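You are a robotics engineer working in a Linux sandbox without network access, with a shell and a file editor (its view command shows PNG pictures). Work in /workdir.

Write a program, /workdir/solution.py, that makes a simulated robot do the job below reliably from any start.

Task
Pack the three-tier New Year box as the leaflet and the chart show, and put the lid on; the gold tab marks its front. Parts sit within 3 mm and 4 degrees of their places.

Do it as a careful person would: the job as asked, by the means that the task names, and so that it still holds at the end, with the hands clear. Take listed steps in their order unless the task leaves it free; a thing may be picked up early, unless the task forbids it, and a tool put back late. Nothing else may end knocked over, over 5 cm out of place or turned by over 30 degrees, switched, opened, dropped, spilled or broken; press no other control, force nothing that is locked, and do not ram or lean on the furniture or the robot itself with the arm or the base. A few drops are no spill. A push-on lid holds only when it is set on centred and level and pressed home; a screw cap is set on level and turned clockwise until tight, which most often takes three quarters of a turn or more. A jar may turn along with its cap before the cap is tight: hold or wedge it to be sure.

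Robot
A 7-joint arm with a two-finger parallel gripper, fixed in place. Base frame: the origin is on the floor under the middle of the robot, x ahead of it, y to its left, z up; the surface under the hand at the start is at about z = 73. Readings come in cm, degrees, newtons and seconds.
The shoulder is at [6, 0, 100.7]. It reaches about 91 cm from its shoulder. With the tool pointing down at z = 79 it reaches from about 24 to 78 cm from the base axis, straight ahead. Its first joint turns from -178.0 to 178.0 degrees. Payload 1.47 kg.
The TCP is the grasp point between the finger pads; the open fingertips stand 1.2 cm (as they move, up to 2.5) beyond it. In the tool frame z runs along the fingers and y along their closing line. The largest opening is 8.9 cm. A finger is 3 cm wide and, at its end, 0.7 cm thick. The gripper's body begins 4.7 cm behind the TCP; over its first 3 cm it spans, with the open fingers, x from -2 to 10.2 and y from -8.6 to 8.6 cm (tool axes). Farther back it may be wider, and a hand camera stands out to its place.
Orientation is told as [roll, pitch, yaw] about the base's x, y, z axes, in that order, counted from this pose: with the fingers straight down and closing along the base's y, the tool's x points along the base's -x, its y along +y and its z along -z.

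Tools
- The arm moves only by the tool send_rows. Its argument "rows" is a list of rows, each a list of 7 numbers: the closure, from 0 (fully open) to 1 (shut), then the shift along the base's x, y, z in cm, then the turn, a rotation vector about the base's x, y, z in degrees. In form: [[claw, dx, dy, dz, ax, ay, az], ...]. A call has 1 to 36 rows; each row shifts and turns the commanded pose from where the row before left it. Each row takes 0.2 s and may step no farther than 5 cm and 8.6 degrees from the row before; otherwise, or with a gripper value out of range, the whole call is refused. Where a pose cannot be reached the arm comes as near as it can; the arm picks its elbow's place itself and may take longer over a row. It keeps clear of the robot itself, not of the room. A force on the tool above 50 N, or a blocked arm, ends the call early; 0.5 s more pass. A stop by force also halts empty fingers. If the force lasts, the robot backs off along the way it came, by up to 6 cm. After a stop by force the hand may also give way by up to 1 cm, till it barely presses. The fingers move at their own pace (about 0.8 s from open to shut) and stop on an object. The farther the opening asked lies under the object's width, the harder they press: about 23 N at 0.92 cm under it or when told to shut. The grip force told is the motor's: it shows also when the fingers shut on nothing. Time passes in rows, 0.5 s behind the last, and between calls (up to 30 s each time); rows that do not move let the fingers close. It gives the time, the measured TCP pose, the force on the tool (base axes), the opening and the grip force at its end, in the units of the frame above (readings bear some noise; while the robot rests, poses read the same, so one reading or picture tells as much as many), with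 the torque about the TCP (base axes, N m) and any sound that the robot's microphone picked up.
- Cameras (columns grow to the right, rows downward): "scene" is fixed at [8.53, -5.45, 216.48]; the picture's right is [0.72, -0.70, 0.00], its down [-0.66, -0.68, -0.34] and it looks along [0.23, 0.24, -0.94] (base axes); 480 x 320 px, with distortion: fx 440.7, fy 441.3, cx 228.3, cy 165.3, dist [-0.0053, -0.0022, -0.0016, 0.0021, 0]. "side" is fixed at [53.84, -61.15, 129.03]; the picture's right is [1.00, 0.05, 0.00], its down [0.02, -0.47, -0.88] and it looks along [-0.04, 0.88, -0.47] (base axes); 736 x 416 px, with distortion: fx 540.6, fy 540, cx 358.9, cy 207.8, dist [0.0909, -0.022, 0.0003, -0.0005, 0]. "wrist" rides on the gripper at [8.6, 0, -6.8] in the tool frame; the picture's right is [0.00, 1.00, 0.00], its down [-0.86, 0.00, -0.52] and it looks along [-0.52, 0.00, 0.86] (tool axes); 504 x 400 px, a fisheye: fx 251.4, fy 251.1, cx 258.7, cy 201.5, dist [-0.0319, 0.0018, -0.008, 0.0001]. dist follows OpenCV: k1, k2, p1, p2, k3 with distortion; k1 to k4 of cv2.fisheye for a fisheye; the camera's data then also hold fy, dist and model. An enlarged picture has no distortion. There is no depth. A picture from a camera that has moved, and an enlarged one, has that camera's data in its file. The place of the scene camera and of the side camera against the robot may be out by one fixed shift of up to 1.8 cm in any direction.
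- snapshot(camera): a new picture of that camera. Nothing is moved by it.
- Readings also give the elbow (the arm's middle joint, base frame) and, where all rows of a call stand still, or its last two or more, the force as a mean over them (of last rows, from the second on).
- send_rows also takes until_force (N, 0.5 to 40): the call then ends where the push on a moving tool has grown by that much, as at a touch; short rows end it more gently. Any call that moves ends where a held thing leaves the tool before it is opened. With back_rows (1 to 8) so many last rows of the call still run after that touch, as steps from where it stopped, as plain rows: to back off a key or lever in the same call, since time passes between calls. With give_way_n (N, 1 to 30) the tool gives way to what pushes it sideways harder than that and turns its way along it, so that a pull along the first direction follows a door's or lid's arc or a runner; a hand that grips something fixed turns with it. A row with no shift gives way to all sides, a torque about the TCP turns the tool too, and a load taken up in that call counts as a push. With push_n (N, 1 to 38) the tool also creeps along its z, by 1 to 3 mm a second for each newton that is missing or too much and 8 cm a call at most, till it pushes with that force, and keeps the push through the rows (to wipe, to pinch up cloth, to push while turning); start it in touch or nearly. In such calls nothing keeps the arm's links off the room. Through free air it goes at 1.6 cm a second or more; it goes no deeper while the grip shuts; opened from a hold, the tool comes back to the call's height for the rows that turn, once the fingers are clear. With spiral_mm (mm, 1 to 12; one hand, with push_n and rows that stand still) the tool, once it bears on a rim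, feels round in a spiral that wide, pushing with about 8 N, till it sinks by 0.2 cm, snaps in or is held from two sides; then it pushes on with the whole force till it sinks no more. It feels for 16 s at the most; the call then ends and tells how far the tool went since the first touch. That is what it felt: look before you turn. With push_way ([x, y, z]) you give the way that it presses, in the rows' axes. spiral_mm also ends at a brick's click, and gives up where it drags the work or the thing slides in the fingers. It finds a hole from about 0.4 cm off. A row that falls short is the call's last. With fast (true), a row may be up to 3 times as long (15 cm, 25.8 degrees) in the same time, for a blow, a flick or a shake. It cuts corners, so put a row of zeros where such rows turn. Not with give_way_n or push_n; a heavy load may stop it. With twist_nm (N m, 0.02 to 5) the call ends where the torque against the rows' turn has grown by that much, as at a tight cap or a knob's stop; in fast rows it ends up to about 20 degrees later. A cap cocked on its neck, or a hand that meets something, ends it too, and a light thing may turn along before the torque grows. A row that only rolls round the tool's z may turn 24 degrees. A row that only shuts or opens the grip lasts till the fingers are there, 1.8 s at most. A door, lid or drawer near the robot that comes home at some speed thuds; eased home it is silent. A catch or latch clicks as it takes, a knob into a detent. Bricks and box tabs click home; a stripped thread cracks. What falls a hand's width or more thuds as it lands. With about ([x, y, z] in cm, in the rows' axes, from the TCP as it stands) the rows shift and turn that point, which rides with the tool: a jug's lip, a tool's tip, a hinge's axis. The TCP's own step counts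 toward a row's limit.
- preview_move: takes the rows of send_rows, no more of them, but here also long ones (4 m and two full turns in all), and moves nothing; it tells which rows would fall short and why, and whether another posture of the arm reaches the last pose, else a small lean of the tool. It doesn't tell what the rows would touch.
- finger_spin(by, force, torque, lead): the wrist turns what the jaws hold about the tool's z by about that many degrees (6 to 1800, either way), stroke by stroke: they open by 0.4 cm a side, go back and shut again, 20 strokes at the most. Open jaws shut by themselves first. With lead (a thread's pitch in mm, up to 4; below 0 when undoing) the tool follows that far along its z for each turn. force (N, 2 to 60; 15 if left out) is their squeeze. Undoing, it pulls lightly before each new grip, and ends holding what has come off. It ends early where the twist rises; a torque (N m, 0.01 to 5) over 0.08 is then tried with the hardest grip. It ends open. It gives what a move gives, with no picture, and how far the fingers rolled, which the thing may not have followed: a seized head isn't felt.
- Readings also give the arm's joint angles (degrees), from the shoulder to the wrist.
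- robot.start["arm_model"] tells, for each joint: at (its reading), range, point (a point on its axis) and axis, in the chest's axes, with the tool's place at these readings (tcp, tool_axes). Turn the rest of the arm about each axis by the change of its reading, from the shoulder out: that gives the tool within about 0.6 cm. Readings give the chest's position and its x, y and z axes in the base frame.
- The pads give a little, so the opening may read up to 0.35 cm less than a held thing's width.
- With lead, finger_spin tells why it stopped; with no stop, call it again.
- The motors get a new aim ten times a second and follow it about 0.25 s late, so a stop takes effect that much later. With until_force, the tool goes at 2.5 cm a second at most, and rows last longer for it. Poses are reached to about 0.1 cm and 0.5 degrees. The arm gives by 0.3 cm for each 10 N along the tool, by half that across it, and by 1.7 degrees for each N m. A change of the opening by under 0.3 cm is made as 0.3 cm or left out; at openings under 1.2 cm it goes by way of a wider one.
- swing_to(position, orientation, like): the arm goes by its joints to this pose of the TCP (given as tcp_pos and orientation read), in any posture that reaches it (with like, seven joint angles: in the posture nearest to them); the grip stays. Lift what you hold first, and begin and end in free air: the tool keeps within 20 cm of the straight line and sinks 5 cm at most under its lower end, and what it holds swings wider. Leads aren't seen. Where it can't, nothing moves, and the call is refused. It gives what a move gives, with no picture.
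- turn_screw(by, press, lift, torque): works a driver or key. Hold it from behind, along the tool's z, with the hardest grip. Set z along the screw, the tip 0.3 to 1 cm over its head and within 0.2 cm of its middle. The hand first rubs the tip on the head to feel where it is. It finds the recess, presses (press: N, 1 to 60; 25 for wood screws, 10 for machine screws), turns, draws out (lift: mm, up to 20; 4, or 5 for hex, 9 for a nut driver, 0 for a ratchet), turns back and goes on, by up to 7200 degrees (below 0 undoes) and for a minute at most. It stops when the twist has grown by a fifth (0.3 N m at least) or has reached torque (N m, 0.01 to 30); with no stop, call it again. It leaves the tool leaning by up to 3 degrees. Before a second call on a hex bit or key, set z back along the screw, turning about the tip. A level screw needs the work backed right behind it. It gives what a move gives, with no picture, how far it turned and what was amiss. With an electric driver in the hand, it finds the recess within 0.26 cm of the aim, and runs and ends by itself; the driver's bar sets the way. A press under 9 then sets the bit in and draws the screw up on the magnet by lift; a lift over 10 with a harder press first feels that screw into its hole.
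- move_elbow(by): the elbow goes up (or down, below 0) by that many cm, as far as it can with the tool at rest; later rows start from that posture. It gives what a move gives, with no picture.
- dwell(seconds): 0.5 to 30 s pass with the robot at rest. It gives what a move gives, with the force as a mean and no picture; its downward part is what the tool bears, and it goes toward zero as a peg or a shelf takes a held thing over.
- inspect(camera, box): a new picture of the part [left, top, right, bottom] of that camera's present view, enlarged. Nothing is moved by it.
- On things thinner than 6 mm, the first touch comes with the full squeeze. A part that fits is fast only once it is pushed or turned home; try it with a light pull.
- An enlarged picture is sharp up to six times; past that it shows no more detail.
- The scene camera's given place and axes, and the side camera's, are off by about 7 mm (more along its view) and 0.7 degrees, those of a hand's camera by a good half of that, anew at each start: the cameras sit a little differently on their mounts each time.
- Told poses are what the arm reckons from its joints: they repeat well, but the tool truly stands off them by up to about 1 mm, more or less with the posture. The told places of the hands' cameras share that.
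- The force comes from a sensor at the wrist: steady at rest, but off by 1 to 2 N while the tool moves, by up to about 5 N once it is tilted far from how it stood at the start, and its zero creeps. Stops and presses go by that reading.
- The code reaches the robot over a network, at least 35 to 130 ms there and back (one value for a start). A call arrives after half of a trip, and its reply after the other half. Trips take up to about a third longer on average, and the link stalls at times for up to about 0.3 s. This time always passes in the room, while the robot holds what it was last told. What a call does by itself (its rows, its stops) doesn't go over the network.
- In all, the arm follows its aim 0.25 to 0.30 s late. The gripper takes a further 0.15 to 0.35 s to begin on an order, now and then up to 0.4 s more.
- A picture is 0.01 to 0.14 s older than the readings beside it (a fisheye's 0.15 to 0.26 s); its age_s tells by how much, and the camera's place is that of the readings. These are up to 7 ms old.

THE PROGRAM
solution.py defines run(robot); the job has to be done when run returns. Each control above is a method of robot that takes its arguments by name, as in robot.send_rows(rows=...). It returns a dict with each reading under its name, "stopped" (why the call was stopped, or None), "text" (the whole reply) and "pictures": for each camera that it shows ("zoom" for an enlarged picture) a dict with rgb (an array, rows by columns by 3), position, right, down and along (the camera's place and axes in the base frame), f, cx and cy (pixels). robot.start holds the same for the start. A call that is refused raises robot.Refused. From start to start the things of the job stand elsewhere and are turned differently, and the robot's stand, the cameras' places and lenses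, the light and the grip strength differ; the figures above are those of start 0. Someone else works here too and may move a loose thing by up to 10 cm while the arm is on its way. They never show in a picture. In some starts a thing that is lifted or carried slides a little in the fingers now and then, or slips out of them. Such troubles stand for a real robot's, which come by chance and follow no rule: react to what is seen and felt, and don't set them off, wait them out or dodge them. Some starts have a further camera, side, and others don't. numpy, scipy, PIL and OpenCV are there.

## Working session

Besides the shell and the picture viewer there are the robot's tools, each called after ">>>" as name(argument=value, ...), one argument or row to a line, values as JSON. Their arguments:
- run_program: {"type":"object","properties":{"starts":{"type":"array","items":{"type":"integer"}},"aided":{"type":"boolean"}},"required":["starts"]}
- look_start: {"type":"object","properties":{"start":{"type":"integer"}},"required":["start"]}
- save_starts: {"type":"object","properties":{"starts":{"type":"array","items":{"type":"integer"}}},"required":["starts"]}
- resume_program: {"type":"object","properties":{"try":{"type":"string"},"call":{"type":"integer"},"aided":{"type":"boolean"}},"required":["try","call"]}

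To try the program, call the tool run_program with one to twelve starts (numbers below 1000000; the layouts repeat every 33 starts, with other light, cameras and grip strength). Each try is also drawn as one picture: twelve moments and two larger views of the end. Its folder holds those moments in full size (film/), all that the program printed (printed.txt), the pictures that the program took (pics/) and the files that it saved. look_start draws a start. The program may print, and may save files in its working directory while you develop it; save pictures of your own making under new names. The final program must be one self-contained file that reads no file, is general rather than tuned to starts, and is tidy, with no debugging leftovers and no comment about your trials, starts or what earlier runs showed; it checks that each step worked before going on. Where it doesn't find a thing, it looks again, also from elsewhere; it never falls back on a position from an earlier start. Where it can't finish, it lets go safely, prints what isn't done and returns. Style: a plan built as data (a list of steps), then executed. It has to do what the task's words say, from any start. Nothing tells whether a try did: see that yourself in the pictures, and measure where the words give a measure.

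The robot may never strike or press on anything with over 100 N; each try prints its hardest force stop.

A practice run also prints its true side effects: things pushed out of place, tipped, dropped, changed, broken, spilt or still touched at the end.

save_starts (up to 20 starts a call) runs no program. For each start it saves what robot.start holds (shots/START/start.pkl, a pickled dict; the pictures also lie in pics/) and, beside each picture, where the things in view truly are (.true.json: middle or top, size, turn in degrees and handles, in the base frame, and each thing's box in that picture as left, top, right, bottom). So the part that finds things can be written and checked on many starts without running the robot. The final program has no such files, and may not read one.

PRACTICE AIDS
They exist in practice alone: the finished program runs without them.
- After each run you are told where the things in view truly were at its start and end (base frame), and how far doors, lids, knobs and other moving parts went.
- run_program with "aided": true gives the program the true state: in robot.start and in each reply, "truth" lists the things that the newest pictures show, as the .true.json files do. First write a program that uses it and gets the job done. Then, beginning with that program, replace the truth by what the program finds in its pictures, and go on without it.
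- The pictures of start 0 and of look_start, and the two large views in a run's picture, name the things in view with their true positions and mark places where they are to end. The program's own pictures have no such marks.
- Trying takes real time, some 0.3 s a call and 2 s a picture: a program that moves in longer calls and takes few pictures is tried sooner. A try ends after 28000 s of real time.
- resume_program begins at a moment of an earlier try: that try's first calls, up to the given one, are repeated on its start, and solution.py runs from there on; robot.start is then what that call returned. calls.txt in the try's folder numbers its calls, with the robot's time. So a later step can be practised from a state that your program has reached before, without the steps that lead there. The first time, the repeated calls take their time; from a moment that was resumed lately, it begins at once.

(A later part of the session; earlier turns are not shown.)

```bash
cd /workdir; cat src/60_hand.py src/70_finder.py
```

```text
# ---------------------------------------------------------------- moving about

CUP_TOP = TABLE + 4.7


def hump(heights, slope=3.5):
    """Heights along a way, no lower than the given ones or their neighbours, that rise once and fall once."""
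    heights = ndimage.maximum_filter1d(heights, 3)
    heights = np.minimum(np.maximum.accumulate(heights), np.maximum.accumulate(heights[::-1])[::-1])
    steps = np.arange(len(heights))
    return (heights - slope * np.abs(steps - steps[:, None])).max(1)


class Hand:
    """Takes the hand, and what it holds, about the scene."""

    def __init__(self, robot, scene):
        self.robot, self.scene = robot, scene
        self.arm = Arm(robot)
        self.camera = Camera(robot, self.arm)
        self.held = self.in_hand = self.grip = None

    @property
    def pose(self):
        return self.arm.pose

    def body(self, hand):
        """The corners of the hand and of what it holds, at a hand pose."""
        points = hand_corners(hand, self.arm.gap)
        return np.r_[points, self.held.hull(pose=hand @ self.in_hand)] if self.held else points

    def follow(self, poses, **options):
        """Goes through the poses and keeps track of the held part. Tells whether it got through unstopped."""
        through = self.arm.follow(poses, **options)
        if self.held:
            part, before = self.held, self.held.position
            part.pose = self.pose @ self.in_hand
            if abs(self.arm.gap - self.grip.width) > 0.25:
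                back = before - part.position
                self.held, part.pose = None, shifted(part.pose, back * 4 / max(4, np.linalg.norm(back)))
                raise Dropped(f"the {part.name} slipped out of the fingers")
        return through

    def go(self, poses):
        if not self.follow(poses):
            raise Stuck(f"the arm {self.arm.stopped}")
        if np.linalg.norm(self.pose[:3, 3] - poses[-1][:3, 3]) > 0.6:
            raise Stuck("the arm fell short of its goal")

    def slide(self, goal, pace=1.5):
        self.go(self.arm.line(goal, pace))

    def rise(self, by, pace=1.0, way=UP):
        self.follow(self.arm.line(within_reach(shifted(self.pose, way * by)), pace))

    def height_over(self, goal, way=UP):
        return (self.pose[:3, 3] - goal[:3, 3]) @ way

    def lower(self, goal, pace, force, way=UP):
        """Comes straight down on a goal until it is there or feels something. Tells how high over it it stopped."""
        start = shifted(goal, way * max(0.0, self.height_over(goal, way)))
        self.follow([start] + self.arm.line(goal, pace, start), until_force=force)
        return self.height_over(goal, way)

    def feel(self, goal, pace, force=2.5):
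        """Goes gently to a goal. Tells whether it felt nothing on the way."""
        return self.follow(self.arm.line(goal, pace), until_force=force)

    def settle(self, goal, leeway, friction=0.0):
        """Lowers the held part to a goal, tapping round it if it stops short. Tells whether it got there."""
        for tap in range(7):
            aim = shifted(goal, toward(137.5 * tap) * 0.045 * math.sqrt(tap) - UP * 0.5)
            height = self.lower(aim, self.held.pace, 3.0) - 0.5
            if height > leeway and friction:
                height = self.lower(aim, self.held.pace, friction) - 0.5
            if height < leeway:
                return True
            self.rise(0.5, 0.5)
        return False

    def safe_heights(self, poses):
        """The height at which the hand passes over everything, for each of some poses. A load is carried low."""
        points = skin(hand_blocks(self.arm.gap), 2.0)
        if self.held:
            points = np.r_[points, carry(self.in_hand, skin(self.held.blocks, 2.0))]
        floor = CUP_TOP if self.held else self.scene.height() + 1.3
        depths = self.scene.depth(np.array([carry(pose, points) for pose in poses]), self.held, floor)
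        return np.array([pose[2, 3] for pose in poses]) + depths.max(1) + 1.2

    def lift_clear(self):
        self.follow(self.arm.line(within_reach(raised(self.pose, self.safe_heights([self.pose])[0])), 2.0))

    def travel(self, goal):
        """Up, across and down to a hand pose."""
        if apart(goal[:3, 3], self.pose[:3, 3]) < 1.0 and angle_between(goal, self.pose) < 3:
            return self.slide(goal)
        if not self.held and abs(self.arm.joints[2]) > 45:
            self.square_up()
        path = [self.pose] + self.arm.arc(goal, 3.0 if self.held else 4.0)
        if self.held:
            path = [shifted(pose, UP * (min(self.pose[2, 3], goal[2, 3]) - pose[2, 3])) for pose in path]
        heights = hump(self.safe_heights(path))
        heights[[0, -1]] = np.maximum(heights[[0, -1]], (self.pose[2, 3], goal[2, 3]))
        path = [self.off_papers(within_reach(raised(pose, height))) for pose, height in zip(path, heights)]
        self.go(self.arm.line(path[0], 2.0) + path[1:] + self.arm.line(goal, 2.0, path[-1]))

    def off_papers(self, hand):
        depth = self.scene.in_papers(self.body(hand))
        return shifted(hand, -self.scene.papers[0][0] * (1, 1, 0) * depth) if depth else hand

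    def square_up(self):
        self.lift_clear()
        try:
            self.arm.square_up()
        except self.robot.Refused:
            pass

    def look(self, pose, points=None):
        """A picture from a hand pose, enlarged round the points if there are any."""
        try:
            self.travel(pose)
        except Stuck:
            if self.held:
                raise
            self.square_up()
            self.travel(pose)
        return self.camera.wide() if points is None else self.camera.close(points)

    def take(self, part, grip):
        """Picks a part up, after a last look from straight over the grip."""
        self.arm.set_opening(grip.opening)
        lookout = self.scene.lookout(part, part.pose @ grip.hand, grip.opening)
        pose, support = part.refine(self.look(lookout, part.hull(1.2)))
        if support < part.sure:
            raise NotThere(f"the {part.name} is not where it was")
        part.pose = part.stood = pose
        goal = pose @ grip.hand
        way = way_out(goal)
        start = shifted(goal, way * self.height_over(goal, way))
        if apart(start[:3, 3], self.pose[:3, 3]) > 0.5:
            self.slide(within_reach(start))
        if self.lower(goal, 0.35, 4.0, way) > 0.5:
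            self.scene.blocked.append(goal)
            raise Trouble(f"the fingers met something beside the {part.name}")
        if grip.gropes:
            self.lower(shifted(goal, -way * 1.2), 0.08, 3.0, way)
            self.rise(0.2, 0.1)
        self.arm.move_fingers(grip.width - 0.7)
        if abs(self.arm.gap - grip.width) > 0.25:
            self.scene.blocked.append(goal)
            raise NotThere(f"the fingers did not get hold of the {part.name}")
        self.held, self.grip, self.in_hand = part, grip, np.linalg.inv(self.pose) @ pose
        self.in_hand[1, 3] -= (self.in_hand @ grip.hand)[1, 3]
        self.rise(4.5, 0.75, way)

    def drag(self, part, touch, goal):
        """Slides a part to a goal under the shut fingertips."""
        self.arm.set_opening(0.0)
        self.travel(within_reach(shifted(touch, UP * 4)))
        if self.lower(shifted(touch, UP), 0.3, 3.0) > 0.3 or self.lower(shifted(touch, -1.2 * UP), 0.07, 2.0) < 0.1:
            self.scene.blocked.append(touch)
            raise NotThere(f"the fingertips did not come down on the {part.name}")
        self.follow(self.arm.line(goal @ np.linalg.inv(part.pose) @ self.pose, 0.3), push_n=3.0)
        part.pose = part.stood = goal
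        self.rise(4.0)

    def holding(self, pose):
        """The hand pose that puts the held part at a pose."""
        return pose @ np.linalg.inv(self.in_hand)

    def see_held(self, view):
        """Measures how the held part sits in the fingers."""
        part = self.held
        pose, support = fit(part, [view], part.pose, part.play)
        if support > 0.45:
            part.pose, self.in_hand = pose, np.linalg.inv(view.hand) @ pose

    def give_up(self):
        """Lowers what the hand holds until it rests on something, and lets go."""
        with contextlib.suppress(Trouble):
            if self.held:
                self.lower(shifted(self.pose, UP * (TABLE - self.held.hull()[:, 2].min())), 0.3, 3.0)
        self.let_go(self.arm.gap + 1.0, self.scene.height() + 1.0)

    def let_go(self, opening, height):
        """Opens and draws the fingertips up to a height."""
        self.held = None
        self.arm.move_fingers(opening)
        self.rise(max(1.0, height - self.body(self.pose)[:, 2].min()))
# ---------------------------------------------------------------- finding the parts


def nearest_views(views, place):
    return sorted(views, key=lambda view: apart(view.eye, place))[:3]


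class Finder:
    """Looks for the parts and enters them in the scene."""

    def __init__(self, hand):
        self.hand, self.scene = hand, hand.scene
        self.views, self.as_found, self.surveys = [], [], 0
        self.random = np.random.default_rng(0)

    def survey(self):
        """Pictures of the whole table, from other places each time."""
        shift = (0, 9, -7)[self.surveys % 3]
        places = [(angle, 63) for angle in np.linspace(-45, 90, 7)] + [(angle, 41) for angle in np.linspace(90, -45, 6)]
        self.views = [self.hand.look(overlook(angle + shift, radius)) for angle, radius in places]
        self.surveys += 1
        return self.views

    def candidates(self, kind, views, count):
        """The likeliest poses of a kind of part, away from the parts that are known."""
        eyes = np.array([view.eye for view in views])
        middle = (eyes.min(0) + eyes.max(0)) / 2
        sheet = Sheet(frame((*middle[:2], kind.level)), np.ptp(eyes, axis=0).max() / 2 + 36, 0.25)
        allowed = np.any([sheet.distance_from(eye) < 32 for eye in eyes], axis=0) & (sheet.distance_from(SHOULDER) > 18)
        breadth = np.abs(kind("").hull(pose=frame())[:, :2]).min()
        for part in self.scene.others(None):
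            allowed &= part.distance_to(sheet.points) > 0.7 * breadth
        layers = kind.layers(sheet.laid_out(views), sheet.cell)
        return [pose for _, pose in sheet.best_places(layers, kind.stencil, kind.yaws, allowed, count, 1.7 * breadth)]

    def checked(self, kind, guesses):
        """Those of the guesses that a close look bears out, each as a part with the picture of it."""
        for guess in guesses:
            part = kind("", guess)
            view = self.hand.look(over(part.position), part.hull(1.5))
            part.pose, support = part.measure([view])
            if support >= kind.sure and all(other.distance_to(part.position) > 1 for other in self.scene.others(None)):
                yield part, view

    def find_box(self):
        """Finds the footed tier and its front, and calibrates the camera on it."""
        for _ in range(4):
            views, tiers = self.survey(), []
            for guess in self.candidates(Tier, views, 3):
                tiers.append(fit(Tier(""), nearest_views(views, guess[:3, 3]), shifted(guess, UP * 0.4),
                                 (1, 1, 1.5, 0, 0, 5), (1.0, 0.6, 0.3, 0.2)))
            pose, _ = max(tiers, key=lambda tier: (tier[1] > 0.4, tier[0][2, 3]))
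            box = BottomTier("bottom tier", frame((*pose[:2, 3], BottomTier.level), yaw=yaw_of(pose)))
            views = [self.hand.look(pose, box.hull(1.5)) for pose in self.poses_round(box)]
            if calibrate(self.hand.camera, box, views) > 0.75 and box.face_front(views) > 0.3:
                self.scene.parts[box.name] = box
                self.scene.packed.append(box)
                return
            self.hand.camera.error = np.zeros(6)
        raise Missing("the bottom tier with its gold tab was not found")

    @staticmethod
    def poses_round(box):
        """For each side of the box, a hand pose over its middle and one that shows that side's foot."""
        angle, poses = azimuth(box.position), []
        for roll in sorted(wrap(angle - yaw_of(box.pose) - side) for side in (0, 90, 180, 270)):
            heading = angle - np.clip(roll, -135, 135)
            outside = box.position + toward(angle - roll) * 13.5 - toward(heading) * 8.65
            poses += [hand_at(box.position + UP * 7, heading), hand_at(outside + UP * 15, heading)]
        return [within_reach(pose) for pose in poses]

    def find(self, parts, near=None):
        """Finds some parts, first round a place if one is given, then all over the table."""
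        for part in parts:
            part.pose, part.strayed = None, False
        for attempt in range(4):
            views = self.survey() if attempt else self.views if near is None else [self.hand.look(over(near))]
            for kind in (Tier, Lid, Rack, Tray, Cup):
                missing = [part for part in parts if type(part) is kind and part.pose is None]
                if missing and kind is Cup:
                    self.find_cups(missing, views)
                elif missing:
                    for part, (found, _) in zip(missing, self.checked(kind, self.candidates(kind, views, len(missing) + 2))):
                        part.pose = found.pose
            for part in parts:
                if part.pose is None and part.falls:
                    self.search(part, self.likely_places(part, views, near, attempt))
            if all(part.pose is not None for part in parts):
                return
        raise Missing("not found: " + ", ".join(part.name for part in parts if part.pose is None))

    def remember(self, rack):
        """Keeps the survey, less the rack. A divider looks like the table and the board, so only new edges tell of one."""
        self.as_found = [view.without(np.r_[rack.hull(), rack.hull() + 2.6 * UP]) for view in self.views]

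    def still_stands(self, part):
        """Looks whether a divider stands upright where it last did. There only its top may show well."""
        if not isinstance(part, Divider) or not part.upright(part.stood):
            return False
        part.pose, views = part.stood, self.views_round(part.stood[:3, 3], part.half + 3)
        pose, support = part.measure(views)
        part.pose = part.right_way_round(pose, views) if part.strayed else pose
        return support > Divider.sure

    def find_near(self, part, place):
        if not self.still_stands(part):
            self.find([part], place)

    def confirm(self, part):
        """Measures a part that has just been set down or dragged. One that stands on end shows too little from above."""
        if np.ptp(part.hull()[:, 2]) < 7:
            self.find_near(part, part.middle)

    def likely_places(self, part, views, near, attempt):
        """Where, and how far round, to search for a part that was not found standing upright."""
        if near is not None:
            yield near, 12
        if part.perches:
            yield from ((pose[:3, 3], 3) for pose in self.candidates(type(part), views, 3 + attempt))
        if near is not None:
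            places = [near + toward(angle + 20 * attempt) * (12 + 3 * attempt) for angle in range(0, 360, 60)]
            yield from ((place, 10) for place in places if self.scene.table_under(place) > -7)

    def search(self, part, places):
        """Searches round some places for a part in any attitude, until a match leaves no doubt, and takes the best.

        A match counts for less where the fingers have failed."""
        best = part.telling
        for place, reach in places:
            score, pose = self.locate(part, place, reach)
            score *= 0.8 ** sum(distance_to(part.hull(pose=pose), hand[:3, 3]) < 2 for hand in self.scene.blocked)
            if score > best:
                best, part.pose, part.strayed = score, pose, True
            if best > DOUBTLESS:
                break

    def locate(self, part, place, reach):
        """The score and pose of a part's best match round a place; if it is any good, from a closer look."""
        size = np.linalg.norm(np.ptp(part.hull(pose=frame()), axis=0)) / 2
        seeds = [] if part.stood is None else jiggled(np.array([part.stood] * 2000), 0.3, 3, self.random)
        for _ in range(2):
            views = self.views_round(place, min(reach, 7) + size)
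            poses = np.array([*self.scattered(part, place, reach), *seeds])
            pose, score = likeliest(part.shape(), poses, *self.evidence(part, place, views), self.random)
            if score < 0.75 * part.telling:
                return 0.0, pose
            place, reach, seeds = part.hull(pose=pose).mean(0), size / 2, jiggled(np.array([pose] * 2000), 0.2, 2, self.random)
        return score, part.sharpened(pose, views)

    def evidence(self, part, place, views):
        """What some views of a place may show of a part, what the first survey showed there, and the relief there."""
        for other in self.scene.others(part):
            if other.falls == part.falls and other.rough_grips and other not in self.scene.covered():
                views = [view.without(other.hull(0.1 - 0.4 * other.perches)) for view in views]
        near = [other for other in self.scene.others(part) if other.distance_to(place) < 25]
        wood = wood_tones(nearest_views(self.views, place)[0])
        earlier = nearest_views(self.as_found, place) if isinstance(part, Divider) else []
        return ([Evidence(view, place, wood, near) for view in views], [Evidence(view, place, wood, []) for view in earlier],
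                Relief(near, place))

    def scattered(self, part, place, reach):
        """Poses at random in which a part may have come to lie round a place, on the table or on other parts."""
        random, count = self.random, round(17000 * reach)
        poses = np.array([part.lying(fall) for fall in part.falls])[random.integers(len(part.falls), size=count)]
        leans = random.normal(0, 18, (count, 3)) * (random.random((count, 1)) < 0.6)
        poses[:, :3] = turn(leans) @ turn(UP * random.uniform(0, 360, (count, 1))) @ poses[:, :3]
        spots = place + random.normal(0, reach / 2, (count, 3))
        spots[:, 2] = TABLE
        ground = TABLE + self.scene.depth(spots, part, TABLE + 1, 5.0) * random.uniform(-0.3, 1, count).clip(0)
        spots[:, 2] = ground - (poses[:, 2, :3] @ part.hull(pose=frame()).T).min(1) - poses[:, 2, 3]
        poses[:, :3, 3] += spots
        return poses

    def views_round(self, place, reach):
        """Pictures of a place and of what is within reach of it, from three sides."""
        angle, radius = azimuth(place), apart(place, SHOULDER)
        points = [place + point for point in ring(reach, 0, 45)] + [(*place[:2], TABLE)]
        swing = math.degrees(12 / radius)
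        self.hand.arm.set_opening(WIDEST)
        return [self.hand.look(overlook(angle + side * swing, radius + out), points) for side, out in ((-1, -2), (0, -15), (1, -2))]

    def find_cups(self, missing, views):
        """Looks at likely places until the missing cups are among those seen. Others seen there have been moved."""
        loose = [part for part in self.scene.loose() if isinstance(part, Cup)]
        poses, costs, pairs = [], [], []
        for cup, view in self.checked(Cup, self.candidates(Cup, views, len(missing) + 8)):
            if any(apart(cup.position, pose[:3, 3]) < 3 for pose in poses):
                continue
            unlike = cup.unlikeness(view)
            poses.append(cup.pose)
            costs.append([min(unlike[part.name], 1.0) for part in loose])
            pairs = [(loose[column], poses[row], costs[row][column]) for row, column in zip(*linear_sum_assignment(costs))]
            if all(any(part is found and cost < 0.55 for found, _, cost in pairs) for part in missing):
                break
        for part, pose, cost in pairs:
            if cost < (0.75 if part in missing else 0.4):
                part.pose = pose

    def spare_places(self, part, rest):
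        """Level, empty places for a part in some turn, each with how busy it looks.

        They are well within reach and among the other parts, so that they are on the table."""
        *half, height = part.hull(pose=part.lying(rest)).max(0)
        if height > 30 * min(half):
            return [(0.0, pose) for pose in self.scene.leaning_places(part, rest)]
        sheet = Sheet(frame((*SHOULDER[:2], TABLE + 0.5)), 72, 0.25)
        oblong, radius = max(half) > 3.5, sheet.distance_from(SHOULDER)
        allowed = (self.scene.table_under(sheet.points) > max(half) + 1) & (radius > 34) & (radius < 62)
        room = np.min([other.distance_to(sheet.points) for other in self.scene.others(part)], axis=0)
        busy = slopes(sheet.laid_out(self.views), sheet.cell, 0.3)[0] + 0.2 * (room < 1.5) + 50 * (room == 0)

        def footprint(x, y):
            beyond = np.hypot(np.maximum(abs(x) - half[0], 0), np.maximum(abs(y) - half[1], 0)) if oblong else np.hypot(x, y) - 2.5
            return [-mean_over(beyond < 1.5)]

        places = sheet.best_places([busy], footprint, range(0, 180, 15) if oblong else (0,), allowed, 20, 4.0)
        return [(-score, turned(shifted(pose, -0.5 * UP), yaw) @ part.lying(rest))
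                for score, pose in places if score > -0.5 for yaw in range(0, 360, 180 if oblong else 30)]
```

```bash
cd /workdir; cat src/80_packer.py src/90_plan.py; cat dev/debug.py dev/harness.py dev/cfg.py dev/build.sh
```

```text
# ---------------------------------------------------------------- packing

MOVES = 12  # how many moves a part may need to get to its place


class Packer:
    """Carries out the steps of the plan."""

    def __init__(self, robot):
        self.scene = Scene()
        self.hand = Hand(robot, self.scene)
        self.finder = Finder(self.hand)

    def find_parts(self):
        self.hand.square_up()
        self.finder.find_box()
        rack = Rack("rack")
        parts = [Tier("middle tier"), Tier("top tier"), Lid("lid"), rack, Tray("prawn tray")] + [Cup(food) for food in Cup.foods]
        self.scene.parts.update({part.name: part for part in parts})
        self.finder.find(parts)
        self.scene.parts.update({part.name: part for part in rack.dividers()})
        self.finder.remember(rack)
        self.scene.spread = np.concatenate([part.hull() for part in self.scene.parts.values()])
        self.scene.place_papers(yaw_of(rack.pose) + 90)

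    def clear_round_box(self):
        """Brings out what would be out of the hand's reach beside the grown box."""
        for part in self.scene.loose():
            if part.perches and not self.scene.handy(part, part.pose):
                self.keep_trying(part, self.bring_out)

    def pack(self, name, x=0.0, y=0.0, yaw=0.0):
        part = self.scene.parts[name]
        part.places = [frame((x, y, part.seat), yaw=yaw + extra) for extra in range(0, 360, max(part.period, 90))]
        try:
            self.keep_trying(part, self.put_in)
        except HemmedIn:
            twins = [other for other in self.scene.loose() if type(other) is type(part) and isinstance(part, Divider) and not other.strayed]
            if not twins or self.scene.top_tier.distance_to(part.hull()).min() == 0:
                raise
            self.scene.swap(part, twins[-1])
            return self.pack(name, x, y, yaw)
        self.scene.packed.append(part)

    def check_tier(self):
        """Checks that the food in the top tier still sits at its places, and puts right what doesn't."""
        packed = self.scene.packed
        for part in [part for part in packed if part.perches and part not in self.scene.covered()]:
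            packed.remove(part)
            self.keep_trying(part, self.put_in)
            packed.append(part)

    def keep_trying(self, part, action):
        """Does something with a part; after a trouble it frees the hand, finds the part if it is lost, and starts anew."""
        troubles, lost_at = [], None
        while len(troubles) < 12 and all(troubles.count(trouble) < 4 for trouble in troubles):
            try:
                if troubles:
                    self.free_hand()
                if lost_at is not None:
                    self.find_again(part, lost_at)
                    lost_at = None
                return action(part)
            except (Missing, HemmedIn):
                raise
            except Trouble as trouble:
                print(f"{part.name}: {trouble}")
                troubles.append(str(trouble))
                if isinstance(trouble, NotThere):
                    lost_at = part.middle
        raise Trouble(troubles[-1])

    def find_again(self, part, place):
        self.finder.find_near(part, place)
        part.sure = part.fairly_sure if apart(part.middle, place) < 1.0 else type(part).sure

    def free_hand(self):
        """Puts down what the hand holds, where it came from if it stood well there, and draws the hand up."""
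        hand, part = self.hand, self.hand.held
        if not part:
            hand.let_go(hand.arm.gap + 0.6, self.scene.height() + 1.0)
        elif part.strayed or isinstance(part, Divider):
            self.set_down(self.next_stand(part, [(0, hand.grip, part.pose)])[2])
        else:
            self.set_down(part.stood)

    def examine(self, part):
        """Measures a small part's height and lean from two sides."""
        obstacles = self.scene.obstacles(part)
        ways = self.scene.ways_to_grip(part, part.grips, obstacles) or self.scene.ways_to_grip(part, part.rough_grips, obstacles)
        if not ways:
            raise NotThere(f"there is no room to grip the {part.name}")
        _, grip, stance = ways[0]
        heading = heading_and_lean(stance @ grip.hand)[0]
        sides = [within_reach(hand_at(part.position + UP * up, heading + yaw), 0.9) for up in (12, 17, 22) for yaw in (90, -90)]
        side = min(sides, key=lambda hand: self.scene.cost(hand, grip.opening, obstacles) + 0.3 * hand[2, 3])
        self.hand.arm.set_opening(grip.opening)
        views = [self.hand.look(hand, part.hull(1.5)) for hand in (side, within_reach(shifted(stance @ grip.hand, UP * 7)))]
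        pose, support = part.measure(views)
        if support < 0.8 * part.sure:
            raise NotThere(f"the {part.name} is not where it was")
        part.pose = levelled(pose, part.aslant)

    def set_down(self, pose):
        """Stands the held part at a place on the table or on the board."""
        hand, part = self.hand, self.hand.held
        goal = hand.holding(pose)
        hand.travel(within_reach(shifted(goal, UP * 5.5)))
        if not hand.settle(goal, 2.2):
            hand.lower(goal, 0.2, 3.0)
        hand.let_go(hand.grip.width + 1.2, part.hull()[:, 2].max() + 1.0)
        part.pose = part.stood = levelled(part.pose, part.rights)
        part.strayed |= isinstance(part, Divider)

    def leads_on(self, part, pose, better_rests, obstacles):
        """Whether a part set down at a pose is handy there, or can be taken on to a better rest."""
        pose = levelled(pose, part.rights)
        if part.upright(pose):
            return self.scene.handy(part, pose)
        grips = [grip for grip in part.rough_grips if any(can_rest(part, rest, grip) for rest in better_rests)]
        return bool(self.scene.ways_to_grip(part, grips, obstacles, pose))

    def next_stand(self, part, ways):
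        """The one of some ways to grip a part, and the spare place, that bring it nearest to being handy."""
        scene, obstacles = self.scene, self.scene.obstacles(part)
        ways = sorted({id(way[1]): way for way in reversed(ways)}.values(), key=lambda way: way[0])
        for rank, rests in enumerate(part.rests):
            options = []
            for rest in rests:
                usable = [way for way in ways if can_rest(part, rest, way[1])][:6]
                for busy, place in self.finder.spare_places(part, rest) if usable else ():
                    options.append(min(((cost + 30 * busy + scene.cost(place @ grip.hand, grip.opening, obstacles), grip, stance, place)
                                        for cost, grip, stance in usable), key=lambda option: option[0]))
            for cost, grip, stance, place in sorted(options, key=lambda option: option[0])[:60]:
                if cost < math.inf and self.leads_on(part, place, sum(part.rests[:rank], []), obstacles):
                    return grip, stance, place
        raise Trouble(f"there is no spare place for the {part.name}")

    def drag(self, part, way):
        if not way:
            raise HemmedIn(f"there is no room to grip the {part.name}")
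        self.hand.drag(part, *way)

    def is_ready(self, part, box_height=None):
        """Whether a part can be gripped for packing as it stands."""
        if part.perches and not part.strayed:
            self.examine(part)
        ways = part.upright(part.pose) and self.scene.ways_to_grip(part, part.grips, self.scene.obstacles(part, box_height))
        return bool(ways) or not part.rough_grips

    def improve(self, part):
        """Takes a part that is far off, hemmed in, aslant or fallen over one move toward standing upright at a spare place."""
        scene, cell = self.scene, self.scene.cell_of(part)
        ways = scene.ways_to_grip(part, part.rough_grips, scene.obstacles(part)) or cell is not None and scene.ways_out_of(cell, part)
        if ways:
            grip, part.pose, place = self.next_stand(part, ways)
            self.hand.take(part, grip)
            self.set_down(place)
        else:
            self.drag(part, scene.way_to_drag(part) if cell is None else scene.way_to_nudge(part, scene.centred(part, cell)))
        if part.strayed or not ways:
            self.finder.confirm(part)

    def bring_out(self, part):
        for _ in range(MOVES):
            if self.is_ready(part, FULL_HEIGHT):
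                return
            self.improve(part)
        raise Trouble(f"the {part.name} does not stand up")

    def put_in(self, part):
        """Brings a part to its place in the top tier, from wherever it lies, and checks that it sits there."""
        for _ in range(MOVES):
            place = self.scene.place_taken(part)
            if place is not None:
                if self.sits_right(part, place):
                    return
                if not part.perches:
                    raise NotThere(f"the {part.name} does not sit right")
                self.drag(part, self.scene.way_to_nudge(part, part.turned_like(self.scene.top_tier.pose @ place)))
            elif self.is_ready(part):
                self.carry_in(part)
            else:
                self.improve(part)
        raise Trouble(f"the {part.name} does not come to its place")

    def carry_in(self, part):
        scene, tier = self.scene, self.scene.top_tier
        options = []
        for cost, grip, stance in scene.ways_to_grip(part, part.grips, scene.obstacles(part))[:12]:
            hands = [(tier.pose @ place @ part.slant @ grip.hand, place) for place in part.places]
            options += [(cost + scene.cost(hand, part.parting, NOTHING), grip, stance, place) for hand, place in hands]
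        cost, grip, stance, place = min(options, key=lambda option: option[0], default=(math.inf,) * 4)
        if cost == math.inf:
            raise NotThere(f"there is no way to grip the {part.name}")
        part.pose = stance
        self.hand.take(part, grip)
        self.insert(part, place)
        part.pose = part.stood = tier.pose @ place
        part.strayed = False

    def goal(self, place):
        """The hand pose in which the held part is at its place."""
        return self.hand.holding(self.scene.top_tier.pose @ place @ self.hand.held.slant)

    def hovering(self, place):
        goal = self.goal(place)
        return shifted(goal, UP * (self.scene.top_tier.position[2] + 1.2 - self.hand.body(goal)[:, 2].min()))

    def see_box(self, view):
        """Measures the top tier anew. Tells whether it is about where it was."""
        tier = self.scene.top_tier
        level = BottomTier.level + Tier.seat * (sum(isinstance(part, Tier) for part in self.scene.packed) - 1)
        guess = frame((*tier.position[:2], level), yaw=yaw_of(tier.pose))
        pose, support = best_of(fit(tier, [view], guess, (0.4, 0.4, 0, 0, 0, 2), (reach, reach / 2, 0.15, 0.08)) for reach in (0.25, 0.6))
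        if support > 0.5:
            self.scene.move_box(pose)
        return support > 0.5

    def aim(self, part, place):
        """Hovers over the box and measures it and the held part in one picture. Tells whether the box was there."""
        view = self.hand.look(backed(self.hovering(place), part.aside))
        if part.play:
            self.hand.see_held(view)
        return self.see_box(view.without(part.hull(0.15)))

    def seek_box(self):
        """Finds the box again after it has been shifted, looking past what the hand holds."""
        tier, hand, views = self.scene.top_tier, self.hand, []
        for roll in (-70, 70, 0):
            heading = azimuth(tier.position) - roll
            view = hand.look(within_reach(hand_at(tier.position + UP * 16, heading)))
            views.append(view.without(hand.held.hull(0.3)) if hand.held else view)
        guess = tier.matched(views, tier.pose, 12, range(-42, 43, 3))[1]
        pose, support = fit(tier, views, guess, (0.6, 0.6, 0, 0, 0, 4))
        if support < 0.5:
            raise Trouble("the box is not where it was")
        self.scene.move_box(pose)

    def lead_in(self, divider, place):
        """A divider fits so closely that one end goes in first and feels for the wall. Tells whether it got past the rim."""
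        hand = self.hand

        def tipped(x, up=4.15, pitch=7):
            return self.goal(place @ divider.tipped(x, up, pitch))

        hand.slide(tipped(-0.35, 6.1), 1.0)
        if not hand.feel(tipped(-0.35), 0.2) or hand.feel(tipped(0.45), 0.04):
            return False
        hand.in_hand = hand.in_hand @ frame((self.ahead(hand.pose, tipped(0.0), place), 0, 0))
        return hand.feel(tipped(0.04, pitch=0), 0.15, 6.0)

    def ahead(self, hand, other, place):
        """How far one hand pose lies behind another, along the x axis of a place."""
        return (other[:3, 3] - hand[:3, 3]) @ (self.scene.top_tier.pose @ place)[:3, 0]

    def insert(self, part, place):
        hand = self.hand
        for attempt in range(4):
            if not self.aim(part, place):
                self.seek_box()
                continue
            led_in = self.lead_in(part, place) if isinstance(part, Divider) else hand.follow(hand.arm.line(self.hovering(place), 1.0))
            if led_in and hand.settle(self.goal(place), part.leeway, part.friction):
                break
            hand.slide(raised(hand.pose, self.hovering(place)[2, 3]), 0.5)
        else:
            raise Trouble(f"the {part.name} does not go in")
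        if part.press:
            hand.lower(shifted(hand.pose, -UP * 0.8), 0.1, part.press)
        hand.let_go(part.parting, max(self.scene.top_tier.position[2], part.hull()[:, 2].max()) + 1.0)

    def sits_right(self, part, place):
        """Checks by eye, from up to three sides, whether a part sits at its place. Raises NotThere if it isn't seen."""
        hand, tier, sightings = self.hand, self.scene.top_tier, []
        height, expected = max(tier.position[2], part.position[2]) + 9, part.pose
        for heading in azimuth(part.position) + np.array([0, -60, 60]):
            view = hand.look(within_reach(hand_at((*(expected[:3, 3] - 3 * toward(heading))[:2], height), heading)))
            part.pose = expected
            if not part.aside:
                self.see_box(view)
                view = hand.camera.close(part.hull(1.2))
            pose, support = part.refine(view)
            off = np.linalg.inv(tier.pose @ place) @ pose
            sightings.append((support, pose))
            if support > 0.8 * part.sure and part.fits(off):
                part.pose = turned(pose, -yaw_of(place)) if isinstance(part, Tier) else pose
                return True
        support, part.pose = max(sightings, key=lambda sighting: sighting[0])
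        if support < 0.8 * part.sure:
            raise NotThere(f"the {part.name} is not at its place")
        return False
# ---------------------------------------------------------------- the plan

# Places are in the box as seen from the gold tab: x to the right, y to the back.
LEFT, RIGHT, FRONT, BACK = -CELL, CELL, -CELL, CELL
DIAGONAL = 45

PLAN = [
    ("find the parts", Packer.find_parts, ()),
    ("bottom tier: divider from left to right", Packer.pack, ("first lower divider", 0, 0, 0)),
    ("bottom tier: divider from front to back", Packer.pack, ("first crossing divider", 0, 0, 90)),
    ("bottom tier: taro", Packer.pack, ("taro", LEFT, BACK, DIAGONAL)),
    ("bottom tier: carrot", Packer.pack, ("carrot", RIGHT, BACK, DIAGONAL)),
    ("bottom tier: lotus root", Packer.pack, ("lotus root", LEFT, FRONT, DIAGONAL)),
    ("bottom tier: kelp roll", Packer.pack, ("kelp roll", RIGHT, FRONT, DIAGONAL)),
    ("bottom tier: check", Packer.check_tier, ()),
    ("make room round the box", Packer.clear_round_box, ()),
    ("middle tier on", Packer.pack, ("middle tier",)),
    ("middle tier: divider from left to right", Packer.pack, ("second lower divider", 0, 0, 0)),
    ("middle tier: divider from front to back", Packer.pack, ("second crossing divider", 0, 0, 90)),
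    ("middle tier: black beans", Packer.pack, ("black bean", LEFT, BACK, DIAGONAL)),
    ("middle tier: chestnuts", Packer.pack, ("chestnut", RIGHT, BACK, DIAGONAL)),
    ("middle tier: green beans", Packer.pack, ("green bean", LEFT, FRONT, DIAGONAL)),
    ("middle tier: salmon roe", Packer.pack, ("salmon roe", RIGHT, FRONT, DIAGONAL)),
    ("middle tier: check", Packer.check_tier, ()),
    ("top tier on", Packer.pack, ("top tier",)),
    ("top tier: divider from left to right", Packer.pack, ("third lower divider", 0, 0, 0)),
    ("top tier: short divider in the front half", Packer.pack, ("short divider", 0, -3.2, -90)),
    ("top tier: prawns", Packer.pack, ("prawn tray", 0, BACK, 0)),
    ("top tier: fish cake", Packer.pack, ("fish cake", LEFT, FRONT, DIAGONAL)),
    ("top tier: egg roll", Packer.pack, ("egg roll", RIGHT, FRONT, DIAGONAL)),
    ("top tier: check", Packer.check_tier, ()),
    ("lid on", Packer.pack, ("lid",)),
]


def run(robot):
    packer = Packer(robot)
    for index, (title, action, details) in enumerate(PLAN):
        try:
            action(packer, *details)
        except Trouble as trouble:
            print(f"Stopped: {trouble}. Not done: " + "; ".join(title for title, _, _ in PLAN[index:]))
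            break
        print("done:", title)
    try:
        packer.free_hand()
    except Trouble:
        packer.hand.give_up()
# ---- development prints
np.set_printoptions(precision=2, suppress=True, linewidth=200)
_fit0 = fit
_DBG = []
def _call(): return len(_REC.log) - 1 if _REC else -1
def _wrap(cls, name):
    f = cls.__dict__[name]
    def g(self, *a, **k):
        old = self.pose.copy(); pose, sup = r = f(self, *a, **k); d = np.linalg.inv(old) @ pose
        print(f"   [{_call()}] {name} {type(self).__name__} {self.name}: at {pose[:3,3]} yaw {yaw_of(pose):.1f} tilt {tilt_of(pose):.1f} d {d[:3,3]} sup {sup:.2f}")
        _REC.log[-1][2].setdefault("dbg", []).append((name, type(self).__name__, self.name, old, pose, sup))
        return r
    setattr(cls, name, g)
for _c in (Part, Rack, Cup, Tray):
    for _n in ("measure", "refine", "retrace"):
        if _n in _c.__dict__: _wrap(_c, _n)
def fit(part, views, guess, freedom, *a):
    pose, sup = _fit0(part, views, guess, freedom, *a)
    import sys as _s; who = _s._getframe(1).f_code.co_name
    if who in ("see_held", "see_box"):
        d = np.linalg.inv(guess) @ pose
        print(f"   [{_call()}] {who} {part.name}: at {pose[:3,3]} yaw {yaw_of(pose):.2f} d {d[:3,3]} {turn_of(d[:3,:3])} sup {sup:.2f}")
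        _REC.log[-1][2].setdefault("dbg", []).append((who, type(part).__name__, part.name, guess, pose, sup))
    return pose, sup
_cal0 = calibrate
def calibrate(camera, part, views):
    s = _cal0(camera, part, views); print(f"   [{_call()}] calibrate {s:.2f} {camera.error} {part.position} {yaw_of(part.pose):.1f}")
    _REC.log[-1][2]["camera_error"] = camera.error.copy(); return s
_lower0 = Hand.lower
def _lower(self, goal, pace, force, *a):
    r = _lower0(self, goal, pace, force, *a); d = np.linalg.inv(goal) @ self.pose
    print(f"   [{_call()}] lower f{force}: {r:.2f} over; side {d[:2,3]} {turn_of(d[:3,:3])} F {_REC.log[-1][2]['contact_force']} roll {polar(goal)[3]:.0f} {'STOP' if self.arm.stopped else ''}")
    return r
Hand.lower = _lower
_unl0 = Cup.unlikeness
def _unl(self, view):
    u = _unl0(self, view); print("      ", [(k, round(v, 2)) for k, v in sorted(u.items(), key=lambda e: e[1])[:2]]); return u
Cup.unlikeness = _unl
_feel0 = Hand.feel
def _feel(self, goal, pace, *a):
    r = _feel0(self, goal, pace, *a); d = np.linalg.inv(goal) @ self.pose
    if not r or pace < 0.1: print(f"   [{_call()}] feel {pace}: {'free' if r else 'STOP'} {d[:3,3]} {turn_of(d[:3,:3])} F {_REC.log[-1][2]['contact_force']}")
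    return r
Hand.feel = _feel
_like0 = likeliest
def likeliest(shape, poses, *a):
    pose, score = _like0(shape, poses, *a)
    print(f"   [{_call()}] likeliest {len(poses)}: at {pose[:3,3]} up {pose[2,:3]} score {score:.2f}")
    return pose, score
_loc0 = Finder.locate
def _loc(self, part, place, reach):
    r = _loc0(self, part, place, reach)
    if r[0] > 0.75 * part.telling:
        key = "divider" if isinstance(part, Divider) else "lacquer tier" if isinstance(part, Tier) else part.name.split()[0]
        c = part.hull(pose=r[1]).mean(0); T = [e[2].get("truth") for e in _REC.log[-3:] if e[2].get("truth")]
        t = min([x for x in (T[-1] if T else []) if key in x["name"]], key=lambda x: np.linalg.norm(x["centre"] - c), default=None)
        print(f"   [{_call()}] LOCATED {part.name} middle {c} up {r[1][2,:3]} score {r[0]:.2f} truth", t and (t["centre"], t["tilt"]))
        _REC.log[-1][2].setdefault("dbg", []).append(("locate", type(part).__name__, part.name, r[1], r[1], 1.0))
    return r
Finder.locate = _loc
_ns0 = Packer.next_stand
def _ns(self, part, ways):
    grip, stance, place = r = _ns0(self, part, ways); a, b = stance @ grip.hand, place @ grip.hand
    print(f"   [{_call()}] NEXT {part.name} of {len(ways)} ways: width {grip.width} open {grip.opening} pick {a[:3,3]} up {a[2,:3]} -> place {b[:3,3]} up {b[2,:3]} part up {place[2,:3]}")
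    return r
Packer.next_stand = _ns
_wd0 = Scene.way_to_drag
def _wd(self, part):
    t = _time.process_time(); r = _wd0(self, part); print(f"   [{_call()}] DRAG {part.name}", r and (r[0][:3, 3], r[0][2, :3], r[1][:3, 3] - part.position), "%.0f s" % (_time.process_time() - t)); return r
Scene.way_to_drag = _wd
_wn0 = Scene.way_to_nudge
def _wn(self, part, goal):
    r = _wn0(self, part, goal); print(f"   [{_call()}] NUDGE {part.name}", r and (r[0][:3, 3], r[0][2, :3]), goal[:3, 3] - part.position, "turn %.0f" % angle_between(goal, part.pose)); return r
Scene.way_to_nudge = _wn
_fits0 = Part.fits
def _fits(self, off):
    r = _fits0(self, off); print(f"{self.name}: off {off[:3, 3]} turn {turn_of(off[:3, :3]).round(1)}", "" if r else "MISFIT"); return r
Part.fits = _fits
_loc1, _LOCS = Finder.locate, [0, 0]
def _loc2(self, part, place, reach):
    r = _loc1(self, part, place, reach); _LOCS[0] = 0 if r[0] > part.telling else _LOCS[0] + 1; _LOCS[1] += 1
    if _LOCS[0] > 9 or _LOCS[1] > 30: raise Missing("DEV CAP on searches")
    return r
Finder.locate = _loc2
_fb0 = Finder.still_stands
def _fb(self, part):
    r = _fb0(self, part)
    if isinstance(part, Divider): print(f"   [{_call()}] FELL BACK {part.name}", r)
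    return r
Finder.still_stands = _fb


# ======================= development harness =======================
import pickle as _pickle, time as _time, traceback as _tb
class _Rec:
    def __init__(s, robot):
        s._r = robot; s.Refused = robot.Refused; s.start = robot.start; s.log = []; s._add("start", {}, robot.start)
    def _add(s, name, kw, r):
        r = dict(r); r["pictures"] = {k: {a: b for a, b in v.items() if a != "rgb"} for k, v in (r.get("pictures") or {}).items()}
        s.log.append((name, kw, r))
    def __getattr__(s, name):
        f = getattr(s._r, name)
        def call(**kw):
            try: r = f(**kw)
            except s.Refused as e:
                s.log.append((name, kw, {"refused": str(e)})); print(f"   [{len(s.log)-1}] {name} REFUSED {e}"); raise
            s._add(name, kw, r)
            if r.get("stopped") and "as was asked" not in r["stopped"]: print(f"   [{len(s.log)-1}] {name} stopped: {r['stopped']} at {r.get('tcp_pos')} F {r.get('contact_force')} M {r.get('moment')}")
            for k in r:
                if 'sound' in k or 'heard' in k: print(f"   [{len(s.log)-1}] {k}: {r[k]}")
            return r
        return call
_run = run
_REC = None
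def run(robot):
    global _REC
    _REC = rec = _Rec(robot); t = _time.time()
    try: _run(rec)
    except BaseException:
        _tb.print_exc(); raise
    finally:
        _pickle.dump(rec.log, open("log.pkl", "wb")); print("real time %.0f s, cpu %.0f s, %d calls" % (_time.time() - t, _time.process_time(), len(rec.log)))
        print("\n" * 2500)
_RATE, _FIRST, _SEED, _GO_ON = {"Divider": 0.6}, 0.35, 1, False
_SKIP = ["taro", "carrot", "lotus", "kelp", "tray", "lid", "bean", "chestnut", "roe", "fish", "egg"]
#!/bin/bash
# usage: build.sh [extra files]; always appends the harness
cd /workdir; (for f in src/*.py "$@"; do cat $f; echo; echo; done; cat dev/harness.py) > solution.py; python3 -m py_compile solution.py
```

```bash
cd /workdir/dev; cat bench.sh; cat bench.py 2>/dev/null | head -80; cat ../bench/list.txt; ls ../bench | grep 031; cat rs.py; cat t46.sh; cat inject.py; cat state.py res.py
```

```text
export OMP_NUM_THREADS=1 OPENBLAS_NUM_THREADS=1; cd /workdir/dev
(python3 bench.py 0 $1 "$2" & python3 bench.py 1 $1 "$2"; wait); python3 bench_show.py $1
"""bench.py half tag [code]: run the search on the saved cases"""
import sys, os
from rs import *
import off
def mkview(d,cam):
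    v=View.__new__(View); v.__dict__.update(d,rgb=d['rgb'].astype(np.float32),camera=cam); return v
_S={}
def blank(views,sc):
    F=Finder(types.SimpleNamespace(scene=sc)); F.views=views; F.remember(sc.parts['rack']); return F.as_found
def case(f):
    c=pickle.load(open(f,'rb')); cam=c['cam']; sc,S=scene_from(c['run'],c['state'])
    if _S.get('run')!=c['run']: _S.update(run=c['run'],views=[mkview(d,cam) for d in pickle.load(open(c['run']+'/views_1.pkl','rb'))]); _S['found']=blank(_S['views'],sc)
    F=Finder(types.SimpleNamespace(scene=sc)); F.views=_S['views']; F.as_found=_S['found']; views=[mkview(d,cam) for d in c['views']]
    part=sc.parts[c['name']]
    return c,sc,F,views,part
def one(f):
    c,sc,F,views,part=case(f); t=time.time(); got=[]
    F.views_round=lambda *a: views
    if c['reach']==1.5: part.stood=None
    l0=off.likeliest
    class Done(Exception): pass
    def l1(*a,**k):
        got.append(l0(*a,**k)); raise Done
    off.likeliest=l1
    place=c['place'] if c['reach']>1.5 else c['place']
    try: F.locate(part,place,max(c['reach'],3))
    except Done: pass
    off.likeliest=l0
    pose,score=got[0]; mid=part.hull(pose=pose).mean(0); s=c['stray']
    err=np.linalg.norm(mid-s['centre']) if s else 99; dist=apart(place,s['centre']) if s else 99
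    return dict(f=os.path.basename(f)[4:-4],file=f,score=score,err=err,dist=dist,mid=mid,pose=pose,reach=c['reach'],old=c['old'][1],bears=True,t=time.time()-t,tilt=s and s['tilt'])
if __name__=='__main__':
    if len(sys.argv)>3: exec(sys.argv[3],off.__dict__)
    files=[l.strip() for l in open('/workdir/bench/list.txt')]; h=int(sys.argv[1]); files=files[:len(files)//2] if h==0 else files[len(files)//2:]
    pickle.dump([one('/workdir/bench/'+f) for f in files],open(f'/tmp/bench_{sys.argv[2]}_{h}.pkl','wb'))
030_start77_0118.pkl
030_start77_0124.pkl
030_start77_0143.pkl
030_start77_0167.pkl
030_start77_0173.pkl
030_start77_0185.pkl
030_start77_0191.pkl
030_start77_0205.pkl
030_start77_0259.pkl
030_start77_0265.pkl
030_start77_0359.pkl
030_start77_0396.pkl
030_start77_0402.pkl
030_start77_0549.pkl
030_start77_0575.pkl
030_start77_0611.pkl
030_start78_0100.pkl
030_start78_0124.pkl
030_start78_0130.pkl
030_start78_0136.pkl
030_start78_0271.pkl
030_start78_0453.pkl
030_start78_0606.pkl
030_start78_0631.pkl
030_start78_0643.pkl
030_start78_0655.pkl
030_start78_0769.pkl
030_start78_0787.pkl
030_start78_0793.pkl
030_start79_0103.pkl
030_start79_0109.pkl
030_start79_0115.pkl
030_start79_0121.pkl
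030_start79_0127.pkl
030_start79_0133.pkl
030_start80_0102.pkl
030_start80_0139.pkl
030_start80_0163.pkl
030_start80_0169.pkl
030_start80_0201.pkl
030_start80_0295.pkl
030_start82_0098.pkl
030_start82_0131.pkl
030_start82_0137.pkl
030_start82_0143.pkl
030_start82_0149.pkl
031_start77_0118.pkl
031_start77_0124.pkl
031_start79_0122.pkl
031_start79_0128.pkl
031_start79_0134.pkl
031_start79_0140.pkl
031_start79_0146.pkl
031_start79_0152.pkl
031_start81_0174.pkl
031_start81_0180.pkl
031_start81_0204.pkl
031_start81_0210.pkl
031_start81_0315.pkl
031_start81_0321.pkl
031_start82_0218.pkl
031_start82_0224.pkl
031_start82_0243.pkl
031_start82_0249.pkl
031_start82_0320.pkl
031_start82_0326.pkl
031_start82_0356.pkl
031_start82_0362.pkl
031_start82_0368.pkl
031_start82_0374.pkl
031_start82_0380.pkl
031_start82_0392.pkl
031_start82_0398.pkl
031_start82_0404.pkl
031_start82_0416.pkl
031_start82_0428.pkl
031_start82_0470.pkl
031_start82_0476.pkl
031_start82_0482.pkl
031_start82_0488.pkl
031_start82_0494.pkl
031_start82_0506.pkl
031_start82_0512.pkl
031_start82_0518.pkl
031_start82_0524.pkl
031_start82_0530.pkl
031_start82_0574.pkl
031_start82_0580.pkl
031_start82_0586.pkl
031_start82_0592.pkl
031_start82_0598.pkl
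"""offline: scene from a state pickle, views from the run"""
from off import *
import off, time
cv2.setNumThreads(1)
def scene_from(run, call):
    S=pickle.load(open(f'{run}/state_{call}.pkl','rb')); sc=Scene()
    for kind,d in S['parts']:
        p=getattr(off,kind)(d['name']); p.__dict__.update(d); sc.parts[p.name]=p
    sc.packed,sc.papers,sc.spread=[sc.parts[n] for n in S['packed']],S['papers'],S['spread']
    return sc,S
def get(run,state,ks):
    run=glob.glob(f'/workdir/runs/{run}*')[0]; sc,S=scene_from(run,state); V,L=views_of(run,set(ks)); V[0].camera.error=S['error']
    h=types.SimpleNamespace(scene=sc); return sc,Finder(h),{v.call:v for v in V},L
export OMP_NUM_THREADS=1 OPENBLAS_NUM_THREADS=1; (python3 t46.py $1 0 "$2" > /tmp/a.txt 2>&1 &  python3 t46.py $1 1 "$2" > /tmp/b.txt 2>&1; wait); cat /tmp/a.txt /tmp/b.txt
python3 -c "
import pickle,cv2,numpy as np
ims=pickle.load(open('/tmp/t40_0.pkl','rb'))+pickle.load(open('/tmp/t40_1.pkl','rb'))
while len(ims)%9: ims.append(ims[0]*0)
cv2.imwrite('/workdir/view/m.png',np.vstack([np.hstack(ims[i:i+9]) for i in range(0,len(ims),9)]))"
# ---- fault injection (practice only)
import random as _random
_rng, _seen, _armed = None, {}, [None]
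def _kind(part): return "Divider" if isinstance(part, Divider) else type(part).__name__
_insert0, _travel0, _afollow0 = Packer.insert, Hand.travel, Arm.follow
def _insert(self, part, place):
    global _rng
    if _rng is None: _rng = _random.Random(_SEED + int(1000 * abs(self.hand.robot.start["tcp_pos"][0] + 7 * self.hand.robot.start["tcp_pos"][1])) + int(1e4 * abs(self.hand.camera.error[0])))
    if not _seen.get(part.name) and _rng.random() < _RATE.get(_kind(part), 0): _armed[0] = (part, self.hand.grip.width)
    _seen[part.name] = 1
    return _insert0(self, part, place)
class _Opener:
    def __init__(s, robot, width): s.robot, s.width = robot, width
    def send_rows(s, rows, **k):
        cut = 0 if _rng.random() < _FIRST else _rng.randrange(1, max(2, min(len(rows), 30) - 2))
        claw = max(0.0, 1 - (s.width + 1.0) / WIDEST)
        rows = rows[:cut] + ([[claw] + r[1:] for r in rows[cut:cut + 3]] if cut else [])
        r = dict(s.robot.send_rows(rows=rows + [[claw] + [0.0] * 6] * 3)); r["stopped"] = "injected"
        print(f"   [{_call()}] INJECT at row {cut} hand {r['tcp_pos']}")
        return r
def _afollow(self, poses, rest=1, **options):
    if not _armed[0]: return _afollow0(self, poses, rest, **options)
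    (part, width), _armed[0], robot = _armed[0], None, self.robot
    self.robot = _Opener(robot, width)
    try: return _afollow0(self, poses, rest, **options)
    finally: self.robot = robot
Packer.insert, Arm.follow = _insert, _afollow
PLAN = [step for step in PLAN if not step[2] or not any(word in step[2][0] for word in _SKIP)]
if _GO_ON:
    _pack0 = Packer.pack
    def _pack(self, name, *a):
        try: _pack0(self, name, *a)
        except Trouble as e:
            print("GAVE UP", name, e)
            raise
    PLAN = [(t, _pack if a is Packer.pack else a, d) for t, a, d in PLAN]
if any("egg" in w for w in _SKIP): PLAN = [step for step in PLAN if "make room" not in step[0]]
# ---- saving and resuming (practice only); goes last
import pickle as _pk, os as _os
_STEP = [0]
def _save(packer, lost=None):
    sc, cam = packer.scene, packer.hand.camera
    f = f"views_{packer.finder.surveys}.pkl"
    if not _os.path.exists(f): _pk.dump([{**v.__dict__, "rgb": v.rgb.astype(np.uint8), "camera": None} for v in packer.finder.views], open(f, "wb"))
    parts = [(type(p).__name__, {k: v for k, v in p.__dict__.items() if k != "rough_grips"}) for p in sc.parts.values()]
    _pk.dump(dict(step=_STEP[0], parts=parts, packed=[p.name for p in sc.packed], papers=sc.papers, spread=sc.spread, error=cam.error, views=f, surveys=packer.finder.surveys, lost=lost,
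                  first={**cam.first.__dict__, "rgb": cam.first.rgb[:, :, :1].astype(np.uint8) * 0, "clear": None, "camera": None}, seat=cam.seat), open(f"state_{_call()}.pkl", "wb"))
    print(f"   [{_call()}] STATE step {_STEP[0]}")
def _stepper(title, action):
    def go(packer, *a):
        _STEP[0] = title
        if packer.scene.packed: _save(packer)
        return action(packer, *a)
    return go
PLAN = [(t, _stepper(t, a), d) for t, a, d in PLAN]
_again0 = Packer.find_again
def _again(self, part, place):
    _save(self, (part.name, place)); return _again0(self, part, place)
Packer.find_again = _again
if globals().get("_RESUME"):
    _S = _pk.load(open(f"/workdir/runs/{_RESUME[0]}/state_{_RESUME[1]}.pkl", "rb"))
    def _view(d, cam):
        v = View.__new__(View); v.__dict__.update(d, rgb=d["rgb"].astype(np.float32), camera=cam); return v
    def _cam(self, robot, arm):
        self.robot, self.arm, self.seat, self.error = robot, arm, _S["seat"], _S["error"]; self.first = _view(_S["first"], self)
    Camera.__init__ = _cam
    def _load(packer):
        sc = packer.scene
        for kind, d in _S["parts"]:
            p = globals()[kind](d["name"]); p.__dict__.update(d); sc.parts[p.name] = p
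        sc.packed, sc.papers, sc.spread = [sc.parts[n] for n in _S["packed"]], _S["papers"], _S["spread"]
        packer.finder.surveys = _S["surveys"]
        packer.finder.views = [_view(d, packer.hand.camera) for d in _pk.load(open(f"/workdir/runs/{_RESUME[0]}/{_S['views']}", "rb"))]
        _v = packer.finder.views; packer.finder.views = [_view(d, packer.hand.camera) for d in _pk.load(open(sorted(__import__("glob").glob(f"/workdir/runs/{_RESUME[0]}/views_*.pkl"))[0], "rb"))]
        packer.finder.remember(sc.parts["rack"]); packer.finder.views = _v
        packer.hand.arm.set_opening(packer.hand.arm.gap); _STEP[0] = _S["step"]
        if _S["lost"]: packer.find_again(sc.parts[_S["lost"][0]], _S["lost"][1])
    _k = [t for t, _, _ in PLAN].index(_S["step"])
    PLAN = [("load", _load, ())] + PLAN[_k:_k + _RESUME[2]]
    if "_seen" in globals() and _S["lost"]: _seen[_S["lost"][0]] = 1
_RESUME = ("027_start39", 350, 2)
```

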